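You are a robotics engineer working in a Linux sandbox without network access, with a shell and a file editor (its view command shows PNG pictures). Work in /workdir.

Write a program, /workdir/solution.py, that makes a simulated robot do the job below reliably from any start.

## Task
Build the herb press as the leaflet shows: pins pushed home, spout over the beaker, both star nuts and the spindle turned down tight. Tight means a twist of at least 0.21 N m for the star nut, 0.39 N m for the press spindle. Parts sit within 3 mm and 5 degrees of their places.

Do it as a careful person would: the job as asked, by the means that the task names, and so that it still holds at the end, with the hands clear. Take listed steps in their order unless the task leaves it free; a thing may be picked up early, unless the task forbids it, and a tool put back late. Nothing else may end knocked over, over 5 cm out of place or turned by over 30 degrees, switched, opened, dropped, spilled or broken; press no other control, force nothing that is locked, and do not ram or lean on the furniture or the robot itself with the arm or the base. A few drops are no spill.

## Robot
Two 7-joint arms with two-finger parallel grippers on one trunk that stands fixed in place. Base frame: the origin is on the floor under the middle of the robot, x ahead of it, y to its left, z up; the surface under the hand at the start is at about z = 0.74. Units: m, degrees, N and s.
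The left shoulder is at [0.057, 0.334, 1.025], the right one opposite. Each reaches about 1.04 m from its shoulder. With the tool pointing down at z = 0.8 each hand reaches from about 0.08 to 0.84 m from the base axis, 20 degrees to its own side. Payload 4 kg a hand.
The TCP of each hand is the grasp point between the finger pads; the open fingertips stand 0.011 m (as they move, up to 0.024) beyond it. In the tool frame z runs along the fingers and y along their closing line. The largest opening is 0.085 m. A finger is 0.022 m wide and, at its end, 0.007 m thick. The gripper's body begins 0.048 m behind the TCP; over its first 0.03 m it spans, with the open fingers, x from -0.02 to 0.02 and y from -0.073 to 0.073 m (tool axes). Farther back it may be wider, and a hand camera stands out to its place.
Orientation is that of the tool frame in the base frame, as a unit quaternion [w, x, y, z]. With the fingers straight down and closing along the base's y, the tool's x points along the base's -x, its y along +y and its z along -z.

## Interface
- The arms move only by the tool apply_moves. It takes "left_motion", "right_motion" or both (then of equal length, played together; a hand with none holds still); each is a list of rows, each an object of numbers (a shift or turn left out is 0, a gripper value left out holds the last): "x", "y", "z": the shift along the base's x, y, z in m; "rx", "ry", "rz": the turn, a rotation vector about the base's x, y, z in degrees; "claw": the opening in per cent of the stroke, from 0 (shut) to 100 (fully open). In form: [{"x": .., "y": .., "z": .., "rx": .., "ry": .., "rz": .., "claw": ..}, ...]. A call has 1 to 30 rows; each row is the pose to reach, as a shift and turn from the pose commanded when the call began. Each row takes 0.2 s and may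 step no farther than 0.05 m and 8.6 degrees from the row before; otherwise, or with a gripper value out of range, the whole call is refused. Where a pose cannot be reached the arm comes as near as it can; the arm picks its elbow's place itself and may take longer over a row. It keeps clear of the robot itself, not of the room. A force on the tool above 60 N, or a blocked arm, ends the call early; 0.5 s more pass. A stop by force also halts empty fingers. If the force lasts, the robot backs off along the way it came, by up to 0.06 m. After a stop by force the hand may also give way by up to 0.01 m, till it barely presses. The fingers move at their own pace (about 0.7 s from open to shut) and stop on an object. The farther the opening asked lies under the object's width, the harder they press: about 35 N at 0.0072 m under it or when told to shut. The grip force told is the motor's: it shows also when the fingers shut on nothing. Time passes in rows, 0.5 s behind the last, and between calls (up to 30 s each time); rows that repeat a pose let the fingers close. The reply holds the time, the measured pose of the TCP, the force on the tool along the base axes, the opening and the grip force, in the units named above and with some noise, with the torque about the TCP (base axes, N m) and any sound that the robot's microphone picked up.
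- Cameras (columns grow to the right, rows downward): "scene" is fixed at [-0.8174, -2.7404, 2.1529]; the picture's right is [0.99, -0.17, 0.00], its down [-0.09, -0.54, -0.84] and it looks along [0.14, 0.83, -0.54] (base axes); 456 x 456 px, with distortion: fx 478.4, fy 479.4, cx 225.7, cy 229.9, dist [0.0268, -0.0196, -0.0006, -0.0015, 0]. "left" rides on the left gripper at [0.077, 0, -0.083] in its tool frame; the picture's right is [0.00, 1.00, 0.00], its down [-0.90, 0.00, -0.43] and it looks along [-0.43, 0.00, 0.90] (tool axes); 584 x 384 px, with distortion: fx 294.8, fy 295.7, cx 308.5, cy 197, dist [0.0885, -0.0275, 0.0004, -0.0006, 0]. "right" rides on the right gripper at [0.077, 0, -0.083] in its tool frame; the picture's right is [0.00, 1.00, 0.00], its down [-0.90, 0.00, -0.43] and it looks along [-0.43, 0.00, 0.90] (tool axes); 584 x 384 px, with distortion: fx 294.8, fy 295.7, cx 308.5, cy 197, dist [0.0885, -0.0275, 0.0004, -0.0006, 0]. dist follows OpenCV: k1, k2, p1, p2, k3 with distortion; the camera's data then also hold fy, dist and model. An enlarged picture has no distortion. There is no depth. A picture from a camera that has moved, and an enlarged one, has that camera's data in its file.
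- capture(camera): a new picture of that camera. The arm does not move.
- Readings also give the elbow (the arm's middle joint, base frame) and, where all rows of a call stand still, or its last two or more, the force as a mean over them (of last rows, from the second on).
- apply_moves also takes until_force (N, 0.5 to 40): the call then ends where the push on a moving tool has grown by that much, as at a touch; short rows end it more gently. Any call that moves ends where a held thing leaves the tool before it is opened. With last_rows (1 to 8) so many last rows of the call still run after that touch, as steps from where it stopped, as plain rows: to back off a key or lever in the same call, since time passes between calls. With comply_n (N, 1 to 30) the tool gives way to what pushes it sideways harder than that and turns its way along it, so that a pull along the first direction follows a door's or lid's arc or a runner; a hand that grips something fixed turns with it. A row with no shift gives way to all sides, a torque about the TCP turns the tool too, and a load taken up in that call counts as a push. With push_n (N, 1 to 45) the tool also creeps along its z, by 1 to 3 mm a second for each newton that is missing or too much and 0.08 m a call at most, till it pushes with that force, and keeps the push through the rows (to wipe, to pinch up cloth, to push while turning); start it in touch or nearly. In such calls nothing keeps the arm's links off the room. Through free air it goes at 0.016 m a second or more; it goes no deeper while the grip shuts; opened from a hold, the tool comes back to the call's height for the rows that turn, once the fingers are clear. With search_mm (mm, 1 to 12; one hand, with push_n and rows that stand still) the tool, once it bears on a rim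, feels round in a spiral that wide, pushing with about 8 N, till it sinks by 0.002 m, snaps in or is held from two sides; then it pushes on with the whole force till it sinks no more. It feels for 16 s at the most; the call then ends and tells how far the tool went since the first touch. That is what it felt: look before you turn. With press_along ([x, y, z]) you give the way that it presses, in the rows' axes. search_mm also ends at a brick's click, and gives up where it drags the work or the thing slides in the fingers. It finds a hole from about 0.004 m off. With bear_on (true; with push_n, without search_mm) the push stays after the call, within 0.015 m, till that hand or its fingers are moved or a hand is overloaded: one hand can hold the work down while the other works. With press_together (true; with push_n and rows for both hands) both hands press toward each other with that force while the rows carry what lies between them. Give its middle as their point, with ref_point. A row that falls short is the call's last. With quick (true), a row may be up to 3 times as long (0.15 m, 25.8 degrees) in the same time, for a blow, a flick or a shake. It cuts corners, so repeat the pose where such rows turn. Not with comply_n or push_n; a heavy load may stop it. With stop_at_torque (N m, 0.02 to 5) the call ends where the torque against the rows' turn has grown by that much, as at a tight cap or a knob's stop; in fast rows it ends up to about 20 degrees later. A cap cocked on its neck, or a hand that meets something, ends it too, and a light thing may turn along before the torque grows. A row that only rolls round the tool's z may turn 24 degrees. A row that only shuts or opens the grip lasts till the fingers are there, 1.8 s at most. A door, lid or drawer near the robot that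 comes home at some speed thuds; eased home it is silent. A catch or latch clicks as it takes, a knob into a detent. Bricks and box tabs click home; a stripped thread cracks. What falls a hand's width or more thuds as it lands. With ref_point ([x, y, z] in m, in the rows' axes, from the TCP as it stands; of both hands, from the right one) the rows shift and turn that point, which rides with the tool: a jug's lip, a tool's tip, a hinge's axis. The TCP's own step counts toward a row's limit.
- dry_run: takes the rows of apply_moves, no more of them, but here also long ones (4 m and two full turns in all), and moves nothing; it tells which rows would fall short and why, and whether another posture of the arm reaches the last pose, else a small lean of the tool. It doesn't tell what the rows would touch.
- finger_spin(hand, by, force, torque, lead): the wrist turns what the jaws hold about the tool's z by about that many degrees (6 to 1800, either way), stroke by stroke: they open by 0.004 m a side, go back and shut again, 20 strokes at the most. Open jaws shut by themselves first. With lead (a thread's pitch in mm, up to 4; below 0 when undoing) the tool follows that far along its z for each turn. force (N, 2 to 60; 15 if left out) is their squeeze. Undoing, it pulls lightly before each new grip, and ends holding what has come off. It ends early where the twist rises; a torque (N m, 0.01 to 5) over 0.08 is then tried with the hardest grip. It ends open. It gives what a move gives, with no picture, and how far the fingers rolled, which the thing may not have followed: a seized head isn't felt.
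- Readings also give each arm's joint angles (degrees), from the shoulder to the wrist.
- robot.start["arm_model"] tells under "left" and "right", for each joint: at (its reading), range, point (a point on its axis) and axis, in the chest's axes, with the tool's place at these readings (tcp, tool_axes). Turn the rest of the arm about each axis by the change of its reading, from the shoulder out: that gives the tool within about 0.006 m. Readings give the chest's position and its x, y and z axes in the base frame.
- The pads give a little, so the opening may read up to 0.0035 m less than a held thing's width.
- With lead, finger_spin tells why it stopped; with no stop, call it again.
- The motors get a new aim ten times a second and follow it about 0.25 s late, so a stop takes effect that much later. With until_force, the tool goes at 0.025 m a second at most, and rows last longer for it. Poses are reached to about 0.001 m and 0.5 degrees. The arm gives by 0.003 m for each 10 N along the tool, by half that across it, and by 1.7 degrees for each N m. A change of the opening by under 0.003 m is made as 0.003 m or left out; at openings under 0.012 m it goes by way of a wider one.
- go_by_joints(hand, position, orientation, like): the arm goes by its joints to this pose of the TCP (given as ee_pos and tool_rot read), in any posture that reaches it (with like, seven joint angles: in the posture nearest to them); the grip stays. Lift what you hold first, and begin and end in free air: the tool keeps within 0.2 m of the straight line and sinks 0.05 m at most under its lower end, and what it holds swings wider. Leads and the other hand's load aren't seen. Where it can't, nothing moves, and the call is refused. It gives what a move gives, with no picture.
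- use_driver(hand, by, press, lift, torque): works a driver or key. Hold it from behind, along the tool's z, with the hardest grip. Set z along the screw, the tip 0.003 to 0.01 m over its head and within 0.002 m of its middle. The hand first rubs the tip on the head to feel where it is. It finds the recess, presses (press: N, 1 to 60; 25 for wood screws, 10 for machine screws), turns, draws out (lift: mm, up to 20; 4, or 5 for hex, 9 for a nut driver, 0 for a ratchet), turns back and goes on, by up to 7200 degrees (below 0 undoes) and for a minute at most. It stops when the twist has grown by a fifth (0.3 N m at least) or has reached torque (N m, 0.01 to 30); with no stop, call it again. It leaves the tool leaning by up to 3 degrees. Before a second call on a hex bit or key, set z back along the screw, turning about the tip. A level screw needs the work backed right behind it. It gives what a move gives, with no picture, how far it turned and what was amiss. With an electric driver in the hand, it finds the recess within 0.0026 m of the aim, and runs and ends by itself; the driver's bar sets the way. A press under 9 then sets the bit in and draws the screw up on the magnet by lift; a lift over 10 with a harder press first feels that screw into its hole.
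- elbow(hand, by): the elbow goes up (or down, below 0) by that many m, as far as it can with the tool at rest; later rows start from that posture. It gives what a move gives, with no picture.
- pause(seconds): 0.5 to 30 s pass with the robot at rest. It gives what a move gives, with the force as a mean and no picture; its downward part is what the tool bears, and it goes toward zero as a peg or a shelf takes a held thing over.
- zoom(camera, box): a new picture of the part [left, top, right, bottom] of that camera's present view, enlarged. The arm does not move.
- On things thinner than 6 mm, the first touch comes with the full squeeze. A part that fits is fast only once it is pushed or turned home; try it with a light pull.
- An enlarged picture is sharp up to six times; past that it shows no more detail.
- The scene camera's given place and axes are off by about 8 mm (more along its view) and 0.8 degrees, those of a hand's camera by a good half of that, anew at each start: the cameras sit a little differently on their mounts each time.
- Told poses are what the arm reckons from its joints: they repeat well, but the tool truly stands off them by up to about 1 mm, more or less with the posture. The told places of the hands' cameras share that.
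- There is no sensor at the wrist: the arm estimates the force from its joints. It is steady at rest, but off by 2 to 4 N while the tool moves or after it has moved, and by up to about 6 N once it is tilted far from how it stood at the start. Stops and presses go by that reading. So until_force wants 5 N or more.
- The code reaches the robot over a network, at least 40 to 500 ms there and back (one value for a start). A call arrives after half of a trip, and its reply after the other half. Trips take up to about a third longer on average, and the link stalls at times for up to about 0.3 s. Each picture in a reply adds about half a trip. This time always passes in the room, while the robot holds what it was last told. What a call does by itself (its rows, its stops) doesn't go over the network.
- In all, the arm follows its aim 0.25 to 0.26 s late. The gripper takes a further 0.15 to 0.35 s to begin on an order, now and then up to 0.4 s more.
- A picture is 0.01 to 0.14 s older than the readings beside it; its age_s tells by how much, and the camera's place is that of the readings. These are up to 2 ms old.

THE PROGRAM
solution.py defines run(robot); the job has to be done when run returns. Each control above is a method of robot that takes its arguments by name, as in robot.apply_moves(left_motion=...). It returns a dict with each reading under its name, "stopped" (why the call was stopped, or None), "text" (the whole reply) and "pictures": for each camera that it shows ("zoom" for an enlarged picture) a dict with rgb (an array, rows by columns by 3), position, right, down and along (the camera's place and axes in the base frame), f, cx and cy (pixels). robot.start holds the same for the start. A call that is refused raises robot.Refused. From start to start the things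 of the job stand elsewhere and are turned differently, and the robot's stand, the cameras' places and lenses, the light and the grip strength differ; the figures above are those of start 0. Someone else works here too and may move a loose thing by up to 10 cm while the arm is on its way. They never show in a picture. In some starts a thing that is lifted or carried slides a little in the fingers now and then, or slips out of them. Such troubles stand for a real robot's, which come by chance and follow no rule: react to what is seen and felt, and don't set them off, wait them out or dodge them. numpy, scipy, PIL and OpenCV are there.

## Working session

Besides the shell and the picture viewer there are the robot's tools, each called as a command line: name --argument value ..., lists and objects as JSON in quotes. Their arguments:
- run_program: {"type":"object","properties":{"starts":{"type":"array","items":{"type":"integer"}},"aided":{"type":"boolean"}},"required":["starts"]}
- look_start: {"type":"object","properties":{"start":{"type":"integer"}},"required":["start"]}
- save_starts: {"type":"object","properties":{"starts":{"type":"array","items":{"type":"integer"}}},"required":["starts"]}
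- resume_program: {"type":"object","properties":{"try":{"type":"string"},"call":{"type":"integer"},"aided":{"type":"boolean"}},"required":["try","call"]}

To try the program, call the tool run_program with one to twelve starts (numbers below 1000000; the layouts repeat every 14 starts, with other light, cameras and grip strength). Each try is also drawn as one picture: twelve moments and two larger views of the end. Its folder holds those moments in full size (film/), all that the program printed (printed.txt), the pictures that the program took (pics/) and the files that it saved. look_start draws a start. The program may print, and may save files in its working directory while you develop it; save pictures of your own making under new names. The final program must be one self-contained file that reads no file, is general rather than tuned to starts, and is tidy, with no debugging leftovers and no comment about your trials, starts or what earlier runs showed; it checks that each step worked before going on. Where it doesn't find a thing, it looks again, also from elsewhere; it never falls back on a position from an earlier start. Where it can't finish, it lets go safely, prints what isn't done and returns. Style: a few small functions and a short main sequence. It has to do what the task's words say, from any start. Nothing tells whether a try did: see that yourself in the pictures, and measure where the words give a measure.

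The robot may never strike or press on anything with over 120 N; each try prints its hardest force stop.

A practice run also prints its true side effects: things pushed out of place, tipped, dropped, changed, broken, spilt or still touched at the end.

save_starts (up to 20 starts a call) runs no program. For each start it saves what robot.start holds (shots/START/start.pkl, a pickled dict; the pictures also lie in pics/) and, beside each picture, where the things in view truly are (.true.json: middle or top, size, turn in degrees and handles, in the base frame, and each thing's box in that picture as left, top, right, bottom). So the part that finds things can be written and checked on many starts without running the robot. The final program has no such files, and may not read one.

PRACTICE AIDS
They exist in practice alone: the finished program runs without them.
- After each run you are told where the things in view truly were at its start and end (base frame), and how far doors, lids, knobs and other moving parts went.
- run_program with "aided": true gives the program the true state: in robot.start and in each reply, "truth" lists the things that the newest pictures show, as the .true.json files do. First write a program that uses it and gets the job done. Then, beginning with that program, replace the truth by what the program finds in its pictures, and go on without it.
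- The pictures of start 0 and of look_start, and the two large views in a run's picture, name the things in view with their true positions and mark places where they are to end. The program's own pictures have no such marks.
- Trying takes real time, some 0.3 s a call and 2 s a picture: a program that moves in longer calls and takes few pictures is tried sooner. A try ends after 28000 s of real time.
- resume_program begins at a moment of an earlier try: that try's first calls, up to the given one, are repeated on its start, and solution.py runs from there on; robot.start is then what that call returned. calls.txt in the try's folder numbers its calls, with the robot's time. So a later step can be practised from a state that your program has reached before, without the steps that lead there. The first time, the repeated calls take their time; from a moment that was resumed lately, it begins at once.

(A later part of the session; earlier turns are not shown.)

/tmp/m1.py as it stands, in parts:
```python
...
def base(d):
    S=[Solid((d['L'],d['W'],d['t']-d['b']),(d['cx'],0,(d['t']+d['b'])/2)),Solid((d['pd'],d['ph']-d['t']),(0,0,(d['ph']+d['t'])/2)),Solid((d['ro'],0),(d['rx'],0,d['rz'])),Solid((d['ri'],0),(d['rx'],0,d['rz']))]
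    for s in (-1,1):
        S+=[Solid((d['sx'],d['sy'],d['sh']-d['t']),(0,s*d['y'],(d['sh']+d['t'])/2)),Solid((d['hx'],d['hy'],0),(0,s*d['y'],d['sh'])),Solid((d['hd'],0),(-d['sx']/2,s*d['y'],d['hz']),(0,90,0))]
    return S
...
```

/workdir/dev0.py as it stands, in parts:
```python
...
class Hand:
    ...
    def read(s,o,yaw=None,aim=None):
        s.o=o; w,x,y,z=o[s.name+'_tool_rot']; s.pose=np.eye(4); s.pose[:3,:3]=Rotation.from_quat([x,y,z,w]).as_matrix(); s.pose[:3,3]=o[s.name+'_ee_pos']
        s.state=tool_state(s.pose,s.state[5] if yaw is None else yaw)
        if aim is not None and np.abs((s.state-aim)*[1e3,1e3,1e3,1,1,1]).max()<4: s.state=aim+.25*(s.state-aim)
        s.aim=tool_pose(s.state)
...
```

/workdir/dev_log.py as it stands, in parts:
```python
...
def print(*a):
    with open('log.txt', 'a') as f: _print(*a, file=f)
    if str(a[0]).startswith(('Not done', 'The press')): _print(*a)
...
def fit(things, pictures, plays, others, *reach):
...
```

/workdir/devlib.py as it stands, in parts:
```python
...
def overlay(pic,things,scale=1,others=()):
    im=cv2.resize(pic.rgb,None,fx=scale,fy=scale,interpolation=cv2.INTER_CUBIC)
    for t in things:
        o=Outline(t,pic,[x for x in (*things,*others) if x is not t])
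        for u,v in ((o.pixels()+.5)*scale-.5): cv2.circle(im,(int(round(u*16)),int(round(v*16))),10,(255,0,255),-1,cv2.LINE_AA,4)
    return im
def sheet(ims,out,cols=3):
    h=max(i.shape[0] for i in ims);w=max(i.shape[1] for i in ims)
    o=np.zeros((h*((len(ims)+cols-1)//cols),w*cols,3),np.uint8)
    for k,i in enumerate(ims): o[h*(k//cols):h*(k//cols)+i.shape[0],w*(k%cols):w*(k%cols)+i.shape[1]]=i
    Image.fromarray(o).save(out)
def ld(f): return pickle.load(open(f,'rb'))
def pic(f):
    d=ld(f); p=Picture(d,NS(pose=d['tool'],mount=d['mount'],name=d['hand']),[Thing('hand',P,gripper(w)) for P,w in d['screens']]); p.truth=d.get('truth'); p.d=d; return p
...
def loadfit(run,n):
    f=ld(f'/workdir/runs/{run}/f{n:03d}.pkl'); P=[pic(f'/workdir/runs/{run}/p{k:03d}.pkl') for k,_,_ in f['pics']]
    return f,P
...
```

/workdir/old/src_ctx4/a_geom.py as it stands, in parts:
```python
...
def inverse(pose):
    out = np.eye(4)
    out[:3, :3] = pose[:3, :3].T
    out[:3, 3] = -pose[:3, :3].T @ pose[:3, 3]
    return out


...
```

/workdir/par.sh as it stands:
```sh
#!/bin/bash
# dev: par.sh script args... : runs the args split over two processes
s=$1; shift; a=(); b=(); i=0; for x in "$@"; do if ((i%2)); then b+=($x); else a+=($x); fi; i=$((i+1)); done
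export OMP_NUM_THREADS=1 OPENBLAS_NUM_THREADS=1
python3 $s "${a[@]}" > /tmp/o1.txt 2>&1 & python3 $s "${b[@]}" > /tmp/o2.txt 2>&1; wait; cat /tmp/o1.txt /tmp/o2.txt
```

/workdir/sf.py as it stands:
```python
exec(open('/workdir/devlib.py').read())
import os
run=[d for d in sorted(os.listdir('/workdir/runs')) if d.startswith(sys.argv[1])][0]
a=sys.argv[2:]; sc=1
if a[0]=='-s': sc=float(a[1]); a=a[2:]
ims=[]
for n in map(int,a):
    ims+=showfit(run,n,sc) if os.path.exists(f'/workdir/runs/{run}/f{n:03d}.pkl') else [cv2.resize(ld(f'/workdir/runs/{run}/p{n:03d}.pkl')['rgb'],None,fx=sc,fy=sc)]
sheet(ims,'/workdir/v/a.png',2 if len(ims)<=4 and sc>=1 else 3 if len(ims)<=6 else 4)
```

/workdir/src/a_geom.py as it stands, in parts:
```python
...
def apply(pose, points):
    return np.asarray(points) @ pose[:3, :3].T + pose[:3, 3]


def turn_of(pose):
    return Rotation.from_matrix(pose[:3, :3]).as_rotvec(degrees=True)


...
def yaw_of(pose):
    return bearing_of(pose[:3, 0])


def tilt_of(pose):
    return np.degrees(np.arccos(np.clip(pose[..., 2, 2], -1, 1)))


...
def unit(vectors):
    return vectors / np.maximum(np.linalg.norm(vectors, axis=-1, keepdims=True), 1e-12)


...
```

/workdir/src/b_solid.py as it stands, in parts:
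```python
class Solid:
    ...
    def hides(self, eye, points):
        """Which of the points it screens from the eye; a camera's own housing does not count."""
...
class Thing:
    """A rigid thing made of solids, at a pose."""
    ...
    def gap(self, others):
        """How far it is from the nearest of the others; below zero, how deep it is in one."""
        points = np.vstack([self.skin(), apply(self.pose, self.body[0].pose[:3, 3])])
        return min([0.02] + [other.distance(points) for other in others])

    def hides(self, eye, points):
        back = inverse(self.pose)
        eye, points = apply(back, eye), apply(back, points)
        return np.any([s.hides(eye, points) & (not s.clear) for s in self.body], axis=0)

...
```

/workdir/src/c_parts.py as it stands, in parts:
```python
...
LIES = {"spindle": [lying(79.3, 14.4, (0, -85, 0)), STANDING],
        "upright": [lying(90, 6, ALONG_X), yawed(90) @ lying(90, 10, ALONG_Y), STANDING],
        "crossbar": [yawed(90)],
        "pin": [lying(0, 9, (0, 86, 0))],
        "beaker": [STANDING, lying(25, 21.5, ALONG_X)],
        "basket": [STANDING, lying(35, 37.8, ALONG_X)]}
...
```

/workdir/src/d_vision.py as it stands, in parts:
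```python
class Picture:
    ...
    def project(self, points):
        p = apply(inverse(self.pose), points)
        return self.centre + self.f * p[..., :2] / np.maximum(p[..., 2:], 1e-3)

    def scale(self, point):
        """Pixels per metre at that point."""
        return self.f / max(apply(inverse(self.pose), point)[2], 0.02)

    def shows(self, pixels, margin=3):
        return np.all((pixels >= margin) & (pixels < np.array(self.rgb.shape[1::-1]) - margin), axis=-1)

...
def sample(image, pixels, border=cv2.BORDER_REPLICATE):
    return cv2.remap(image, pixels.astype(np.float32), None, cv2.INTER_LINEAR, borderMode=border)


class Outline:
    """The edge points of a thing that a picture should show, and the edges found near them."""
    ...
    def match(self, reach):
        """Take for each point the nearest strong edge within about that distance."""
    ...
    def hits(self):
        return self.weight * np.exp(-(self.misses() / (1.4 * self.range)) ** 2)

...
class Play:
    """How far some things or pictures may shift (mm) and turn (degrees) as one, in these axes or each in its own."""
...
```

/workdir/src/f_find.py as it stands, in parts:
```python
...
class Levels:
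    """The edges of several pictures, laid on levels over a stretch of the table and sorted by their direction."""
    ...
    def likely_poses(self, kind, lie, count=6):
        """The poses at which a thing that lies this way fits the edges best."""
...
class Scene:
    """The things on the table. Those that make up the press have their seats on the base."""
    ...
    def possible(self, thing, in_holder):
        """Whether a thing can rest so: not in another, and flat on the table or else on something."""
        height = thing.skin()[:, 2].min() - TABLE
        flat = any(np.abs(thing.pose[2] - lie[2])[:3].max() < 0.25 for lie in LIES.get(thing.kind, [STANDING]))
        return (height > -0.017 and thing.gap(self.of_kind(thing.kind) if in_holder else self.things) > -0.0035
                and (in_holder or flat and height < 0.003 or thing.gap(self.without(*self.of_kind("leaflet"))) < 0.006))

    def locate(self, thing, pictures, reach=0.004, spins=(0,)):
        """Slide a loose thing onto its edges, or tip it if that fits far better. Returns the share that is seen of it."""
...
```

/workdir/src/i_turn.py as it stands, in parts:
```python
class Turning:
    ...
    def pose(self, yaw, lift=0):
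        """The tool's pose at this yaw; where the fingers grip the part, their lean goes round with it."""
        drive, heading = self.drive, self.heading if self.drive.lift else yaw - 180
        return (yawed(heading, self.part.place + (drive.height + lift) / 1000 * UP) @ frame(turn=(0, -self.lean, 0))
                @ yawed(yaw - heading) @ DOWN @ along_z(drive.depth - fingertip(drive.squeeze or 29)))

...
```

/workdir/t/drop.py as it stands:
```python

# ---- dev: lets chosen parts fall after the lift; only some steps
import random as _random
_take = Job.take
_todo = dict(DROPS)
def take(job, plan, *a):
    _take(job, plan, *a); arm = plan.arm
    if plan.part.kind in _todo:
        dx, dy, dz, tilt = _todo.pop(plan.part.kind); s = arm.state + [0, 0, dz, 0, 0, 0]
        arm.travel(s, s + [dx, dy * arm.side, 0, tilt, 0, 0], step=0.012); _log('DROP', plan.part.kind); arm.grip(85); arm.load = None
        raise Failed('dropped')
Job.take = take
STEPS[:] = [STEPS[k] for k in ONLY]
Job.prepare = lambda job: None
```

View /workdir/v/a.png

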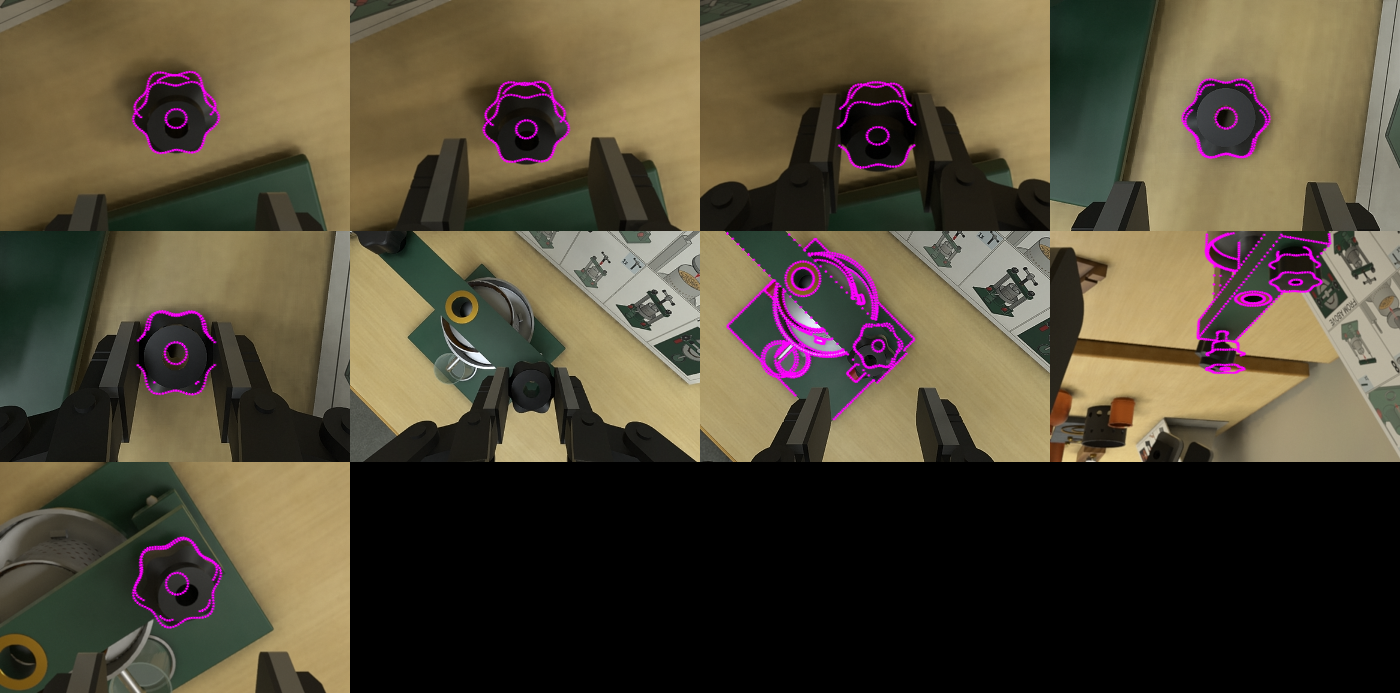

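```bash
cd /workdir && cat > trk2.py <<'EOF'
"""dev: shares of the unchanged and of the best moved hypothesis for every saved track call"""
exec(open('/workdir/devlib.py').read())
np.set_printoptions(precision=2)
def per(part,P,O):
    out=[]
    for p in P:
        o=Outline(part,p,O)
        if len(o.points): o.match(0); out.append('%.2f/%d'%(o.hits().mean(),len(o.points)))
        else: out.append('-')
    return ' '.join(out)
for run in sys.argv[1:]:
  for f in sorted(glob.glob(f'/workdir/runs/{run}/t[0-9]*.pkl')):
    d=ld(f); P=[pic(f'/workdir/runs/{run}/p{k:03d}.pkl') for k in d['pics']]; O=[Thing(k,p) for k,p in d['others']]
    part=Thing(d['kind'],d['before']); tool=d['tool']
    [s]=fit([part],P,[Play([part],(3,.7,3,.5,5,.5),tool)],O,[0.004]); moved=np.abs(d['after']-d['before']).max()>1e-9
    a=per(part,P,O); b=''
    if moved or s<.6:
        if moved: part.pose=d['after']; m=inverse(tool)@part.pose@inverse(d['before'])@tool; b='-> '+per(part,P,O)+' '+str(np.r_[m[:3,3]*1000,turn_of(m)].round())
        print(run[4:],f[-7:-4],'%-8s %.2f'%(d['kind'],s),a,b,flush=True)
EOF
time ./par.sh trk2.py $(ls runs | grep -E "^(032|034|038)" | grep -v 66) | sort -k3,3 -s
```

```text
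start57 091 basket   0.71 0.68/242 0.77/109 -> 0.93/248 0.80/141 [-2. -0.  7. -0.  1. -0.]
start80 112 basket   0.87 0.83/259 0.94/240 -> 0.83/259 0.94/240 [ 3. -0. -3. -1.  4. -0.]
start64 075 beaker   0.59 0.63/253 0.53/184 
start83 071 beaker   0.59 0.57/233 0.62/205 
start42 095 beaker   0.46 0.48/239 0.42/145 -> 0.68/229 0.68/162 [ 0. -0.  9. -1. -0.  0.]
start80 071 beaker   0.59 0.52/252 0.70/184 
start83 119 crossbar 0.76 0.75/204 0.78/142 -> 0.75/204 0.78/142 [ 3.  0. -3. -0.  0.  0.]
start60 130 nut      0.46 0.60/109 0.24/63 
start60 132 nut      0.44 0.58/111 0.27/89 
start60 145 nut      0.55 0.67/103 0.39/76 
start60 147 nut      0.60 0.69/102 0.39/47 
start64 132 nut      0.58 0.64/104 0.48/65 -> 0.64/104 0.48/65 [-2. -0.  0. -0.  5. -0.]
start64 134 nut      0.57 0.63/104 0.49/66 
start64 153 nut      0.59 0.67/107 0.48/85 -> 0.68/107 0.48/85 [-2. -0.  0. -0.  6. -0.]
start64 170 nut      0.57 0.69/105 0.42/88 
start79 124 nut      0.57 0.65/111 0.49/105 
start79 126 nut      0.52 0.58/113 0.45/70 
start79 141 nut      0.53 0.67/103 0.40/109 
start79 143 nut      0.57 0.66/108 0.47/89 
start81 126 nut      0.56 0.60/107 0.49/66 
start81 143 nut      0.57 0.61/107 0.53/90 
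start42 198 nut      0.59 0.66/118 0.45/58 
start58 130 nut      0.58 0.64/107 0.53/151 
start58 145 nut      0.60 0.73/104 0.44/84 
start58 147 nut      0.59 0.69/101 0.42/66 -> 0.69/101 0.42/66 [-2. -0.  1. -0.  5. -0.]
start58 149 nut      0.58 0.67/103 0.43/71 
start61 128 nut      0.58 0.66/105 0.48/65 -> 0.66/105 0.48/65 [-2.  0.  0. -0.  6.  0.]
start61 130 nut      0.55 0.62/105 0.44/69 
start61 151 nut      0.59 0.66/105 0.49/87 
start70 126 nut      0.58 0.65/106 0.43/65 
start70 139 nut      0.59 0.59/115 0.58/55 
start70 163 nut      0.49 0.77/94 0.18/90 
start70 165 nut      0.54 0.64/94 0.43/78 
start70 169 nut      0.54 0.65/94 0.42/98 
start77 122 nut      0.56 0.74/97 0.35/82 
start77 124 nut      0.50 0.58/98 0.40/76 
start77 141 nut      0.57 0.65/105 0.45/69 
start80 151 nut      0.56 0.79/96 0.22/69 
start80 153 nut      0.50 0.61/98 0.35/63 
start80 168 nut      0.58 0.84/89 0.33/107 
start3 102 pan      0.36 0.37/624 0.34/497 -> 0.67/634 0.65/510 [ 2.  1.  9.  3. -1.  2.]
start81 098 plate    0.38 0.56/207 0.21/191 -> 0.51/199 0.89/199 [-1. -1. 12.  0.  1.  0.]
start57 171 spindle  0.48 0.51/180 0.47/170 
start57 173 spindle  0.50 0.43/180 0.77/50 
start57 177 spindle  0.52 0.46/188 0.71/58 
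start81 156 spindle  0.52 0.71/100 0.37/131 -> 0.69/92 0.55/47 [-18.  -0.  30.   0. -10.  -0.]
start81 158 spindle  0.29 0.63/91 0.08/151 -> 0.69/69 0.72/17 [-18.  -1.  31.   0. -25.   0.]
start81 160 spindle  0.26 0.71/69 0.09/175 -> 0.53/65 0.86/22 [-21.  -1.  32.   1. -11.  -0.]
start81 162 spindle  0.27 0.51/63 0.19/167 -> 0.52/80 0.88/19 [-19.  -1.  28.   0.   1.   0.]
start42 021 spindle  0.70 0.74/138 0.48/29 -> 0.74/138 0.48/29 [-1. -0.  3.  0. -5. -0.]
start82 178 spindle  0.57 0.52/81 0.64/31 -> 0.74/83 0.24/10 [ -6.  -1.   8.  -0. -24.   1.]
start82 180 spindle  0.64 0.79/82 0.43/72 -> 0.72/80 0.67/15 [-10.   0.  18.  -0.   1.  -0.]
start82 182 spindle  0.59 0.72/77 0.45/73 
start82 184 spindle  0.37 0.74/82 0.17/146 
start82 188 spindle  0.39 0.71/84 0.25/182 
start79 019 upright  0.54 0.79/63 0.40/113 
start58 019 upright  0.56 0.57/44 0.57/81 
start58 021 upright  0.58 0.76/42 0.47/72 
start61 030 upright  0.80 0.83/81 0.73/63 -> 0.83/81 0.73/63 [-4. -0.  4.  0.  1.  0.]
start61 034 upright  0.86 0.90/71 0.84/65 -> 0.90/71 0.84/65 [ 4.  0. -4.  0. -1.  0.]
start80 030 upright  0.62 0.62/68 0.62/71 -> 0.62/68 0.62/71 [-3. -0.  3.  0. -0.  0.]
real	0m21.583s
user	0m37.026s
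sys	0m0.919s
```

```bash
cd /workdir && python3 - <<'EOF'
exec(open('devlib.py').read())
ims=[]
for run,ns,pt in (('038_start81',range(164,172),(.879,.248,.751)),('038_start82',range(192,200),(.599,.061,.931))):
    for n in ns:
        p=pic(f'runs/{run}/p{n:03d}.pkl'); u=p.project(np.array(pt))
        if p.shows(u,20):
            ims.append(cv2.resize(cv2.getRectSubPix(p.rgb,(160,120),tuple(map(float,u))),None,fx=2,fy=2,interpolation=cv2.INTER_CUBIC))
sheet(ims,'v/b.png',4)
EOF
python3 sf.py 038_start77 -s 1.6 $(grep -A3 "PLAN spindle" runs/038_start77/log.txt | tail -3 | sed -E 's/.* p([0-9]+)\].*/\1/' | sed -n '1p;3p')
```

```text
(no output)
```

View /workdir/v/b.png

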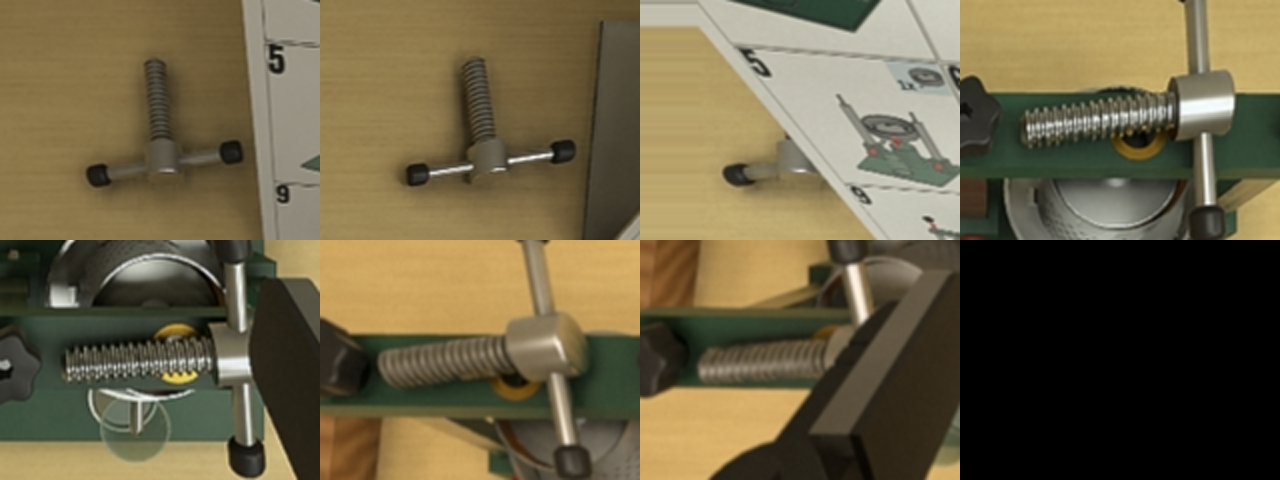

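View /workdir/v/a.png

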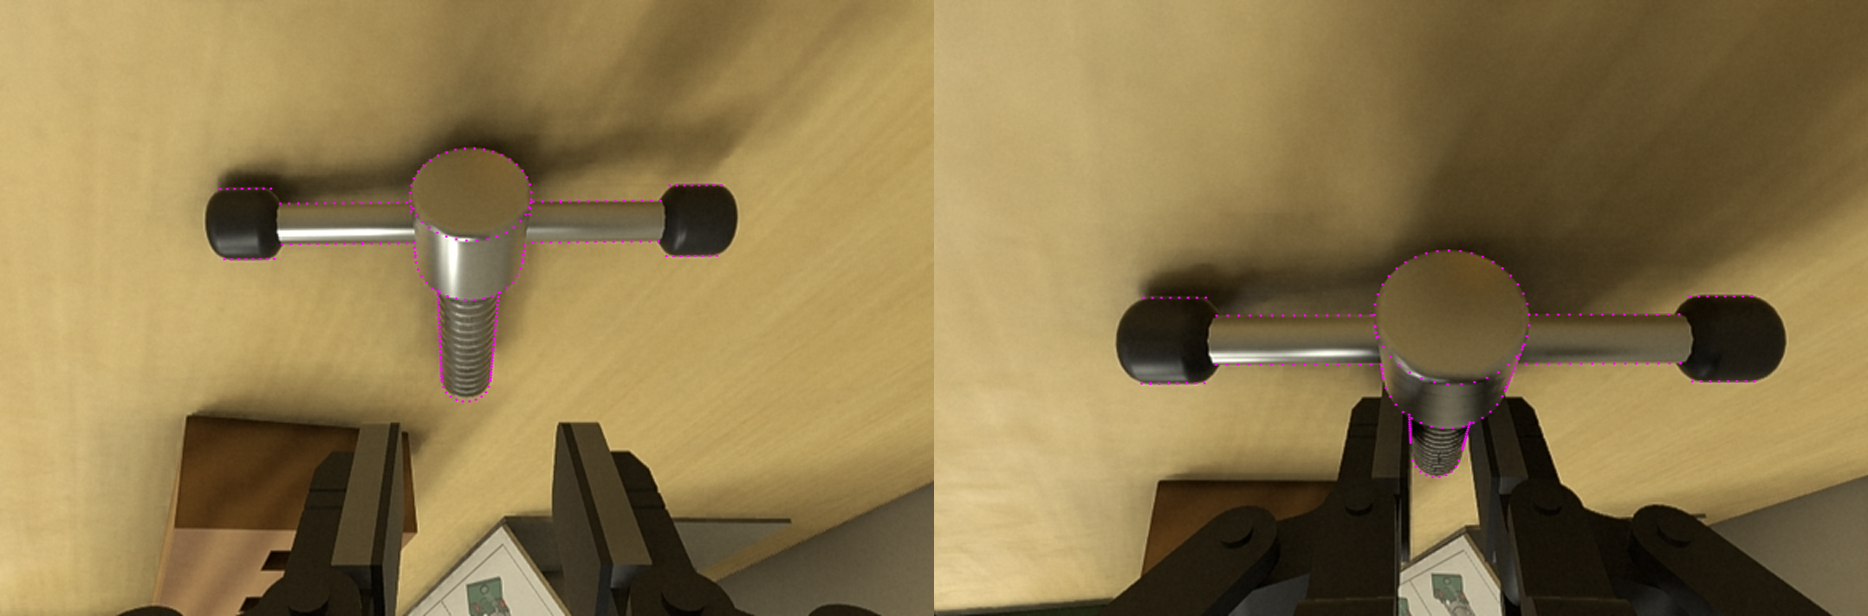

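```bash
cd /workdir && cat drop.py; cat > /tmp/miss.py <<'EOF'
exec(open('/workdir/devlib.py').read())
np.set_printoptions(precision=1)
run='038_start81'; P=[pic(f'/workdir/runs/{run}/p{n:03d}.pkl') for n in range(164,172)]
d=ld(f'/workdir/runs/{run}/t162.pkl'); S=Scene(); S.things=[Thing(k,p) for k,p in d['others']]; S.base=S.things[0]
print([(t.kind,t.place*1000,round(yaw_of(t.pose))) for t in S.things if t.kind in('leaflet','base')])
L=Levels(P,.002,S.base.place+[.04,0,0])
for p in L.likely_poses('spindle',LIES['spindle'][0],12):
    t=Thing('spindle',p); a=S.possible(t,False); g=t.gap(S.things); s=S.locate(t,P,.0032,(6,-6)); print(t.centre*1000,round(yaw_of(p)),a,'%.1f'%(g*1000),'%.2f'%s,S.possible(t,False),[len(Outline(t,q,S.things).points) for q in P])
EOF
python3 /tmp/miss.py
```

```text
"""dev: search on later survey pictures of a run: drop.py RUN:first:built"""
exec(open('/workdir/phantom.py').read().split("if __name__")[0])
for arg in sys.argv[1:]:
    run,first,built=arg.split(':'); S,sv=setup(run); P=[pic(f'/workdir/runs/{run}/p{k:03d}.pkl') for k in range(int(first),int(first)+8)]
    for st in STEPS[:int(built)]:
        t=Thing(st.kind,S.seat(st)); S.things.append(t); S.built.append(t); S.seats[t]=inverse(S.base.pose)@t.pose
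    S.fit_press(P,[],reach=.01); old=list(S.things); t0=time.time(); S.search(P)
    print(arg,'%.0fs'%(time.time()-t0),[(t.kind,(t.centre*1000).round(),round(tilt_of(t.pose)),round(S.locate(t,P),2)) for t in S.things if t not in old],NEEDED-Counter(t.kind for t in S.things))
    sheet([overlay(p,S.things) for p in P],'v/a.png',3)
[('base', array([598.3, -49.7, 740.1]), 0), ('leaflet', array([841.6, -47.1, 740. ]), -5)]
[568.4  95.6 751.4] 91 False -3.9 0.40 False [97, 83, 82, 109, 80, 10, 0, 0]
[584.5 100.2 751.4] 91 False -12.8 0.45 False [81, 69, 44, 68, 60, 18, 0, 0]
[625.3 223.8 751.4] -179 False -19.8 0.52 False [18, 36, 38, 17, 16, 37, 0, 0]
[623.3 248.1 751.4] -179 False -19.8 0.55 False [12, 34, 36, 12, 12, 35, 0, 0]
[625.4 236.8 751.4] -179 False -19.8 0.52 False [17, 36, 36, 17, 17, 36, 0, 0]
[624.9 260.2 751.4] -179 False -19.8 0.53 False [17, 35, 35, 17, 16, 37, 0, 0]
[626.  188.8 751.4] -179 False -19.8 0.55 False [18, 36, 38, 16, 12, 36, 0, 0]
[614.5 184.3 751.4] -2 False -19.8 0.63 False [36, 23, 17, 37, 36, 21, 0, 0]
[625.7 175.  751.4] -179 False -19.8 0.57 False [18, 35, 37, 16, 12, 37, 0, 0]
[621.8 151.7 751.4] -2 False -20.0 0.72 False [15, 14, 12, 14, 14, 16, 0, 0]
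[621.6 171.6 751.4] -2 False -20.0 0.75 False [16, 16, 13, 15, 15, 17, 0, 0]
[ 771.8 -130.6  751.4] -6 False -17.1 0.53 False [69, 63, 0, 0, 69, 66, 62, 67]
```

```bash
cd /workdir && cat t/drop.py t/cfg.py; python3 - <<'EOF'
exec(open('devlib.py').read())
import os
ims=[]
for run in ('038_start81','038_start82','038_start83','038_start79','038_start80','038_start73'):
    for f in sorted(glob.glob(f'runs/{run}/f[0-9]*.pkl')):
        d=ld(f)
        if d['after'][-1][0]=='spindle' and len(ims)<60:
            n=int(f[-7:-4]); f_,P=loadfit(run,n); t=Thing(*d['after'][-1])
            for p,(_,b,a) in zip(P,d['pics']):
                p.pose=a; tip=apply(t.pose,(0,0,.008)); u=p.project(tip); side=abs(unit(tip-p.eye)@t.pose[:3,2])
                if p.shows(u,30) and side<.45 and d['shares'][-1]>.55 and p.scale(tip)>2200 and not any(h.hides(p.eye,tip[None])[0] for h in p.screens):
                    k=5; im=overlay(p,[t],k); ims.append(cv2.getRectSubPix(im,(330,330),tuple(map(float,(u+.5)*k))))
print(len(ims)); sheet(ims[::max(1,len(ims)//8)][:8],'v/a.png',4)
EOF
```

```text
# ---- dev: lets chosen parts fall after the lift; only some steps
import random as _random
_take = Job.take
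_todo = dict(DROPS)
def take(job, plan, *a):
    _take(job, plan, *a); arm = plan.arm
    if plan.part.kind in _todo:
        dx, dy, dz, tilt = _todo.pop(plan.part.kind); s = arm.state + [0, 0, dz, 0, 0, 0]
        arm.travel(s, s + [dx, dy * arm.side, 0, tilt, 0, 0], step=0.012); _log('DROP', plan.part.kind); arm.grip(85); arm.load = None
        raise Failed('dropped')
Job.take = take
STEPS[:] = [STEPS[k] for k in ONLY]
Job.prepare = lambda job: None

DROPS = {"upright": (0.004, 0, 0.003, 0), "pin": (0.0, 0.02, 0.01, 0), "beaker": (0, 0, 0.02, 25)}; ONLY = [0, 1, 2, 4]
2
```

View /workdir/v/a.png

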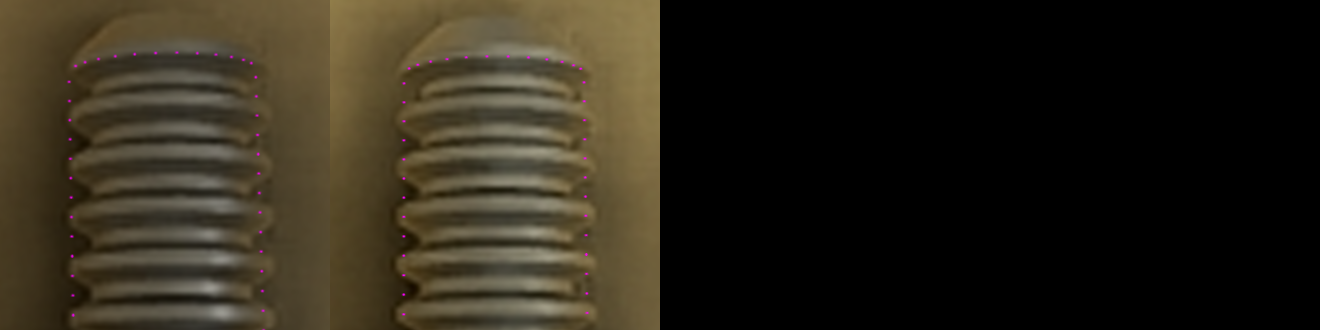

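```bash
cd /workdir && python3 - <<'EOF'
exec(open('devlib.py').read())
ims=[]
for run in ('038_start83','038_start79','038_start80','038_start73','038_start77','034_start58','034_start60','034_start61','034_start62','034_start63'):
    k=0
    for f in sorted(glob.glob(f'runs/{run}/f[0-9]*.pkl')):
        d=ld(f)
        if d['after'][-1][0]=='spindle' and d['shares'][-1]>.66:
            n=int(f[-7:-4]); f_,P=loadfit(run,n); t=Thing(*d['after'][-1])
            for p,(_,b,a) in zip(P,d['pics']):
                p.pose=a; tip=t.place; side=abs(unit(t.centre-p.eye)@t.pose[:3,2]); head=apply(t.pose,(0,0,.085))
                if k<1 and side<.55 and p.shows(p.project(np.array([tip,head])),5).all() and not any(h.hides(p.eye,np.array([tip,head])).any() for h in p.screens):
                    ax=t.pose[:3,2]; lat=unit(np.cross(ax,t.centre-p.eye)); z,r=np.meshgrid(np.arange(-8,96,.08),np.arange(-15,15,.08))
                    im=sample(p.rgb,p.project(tip+z[...,None]*ax/1000+r[...,None]*lat/1000)).copy()
                    for m in range(0,95,5): cv2.line(im,(int((m+8)/.08),0),(int((m+8)/.08),60 if m%10==0 else 30),(255,0,255),1)
                    for m in (-7.9,7.9): cv2.line(im,(0,int((m+15)/.08)),(90,int((m+15)/.08)),(255,0,255),1)
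                    ims.append(im[:340]); k+=1; print(run,n,round(side,2),round(p.scale(tip)),round(tilt_of(t.pose)))
sheet(ims[:4],'v/a.png',1)
EOF
```

```text
038_start83 182 0.25 1924 1
038_start79 166 0.24 1918 0
038_start80 180 0.47 1974 83
038_start73 17 0.35 2063 82
038_start77 158 0.25 1914 1
034_start58 161 0.35 2515 86
034_start60 163 0.17 2211 85
034_start61 172 0.31 1910 0
034_start62 190 0.31 1923 0
034_start63 156 0.26 1914 1
```

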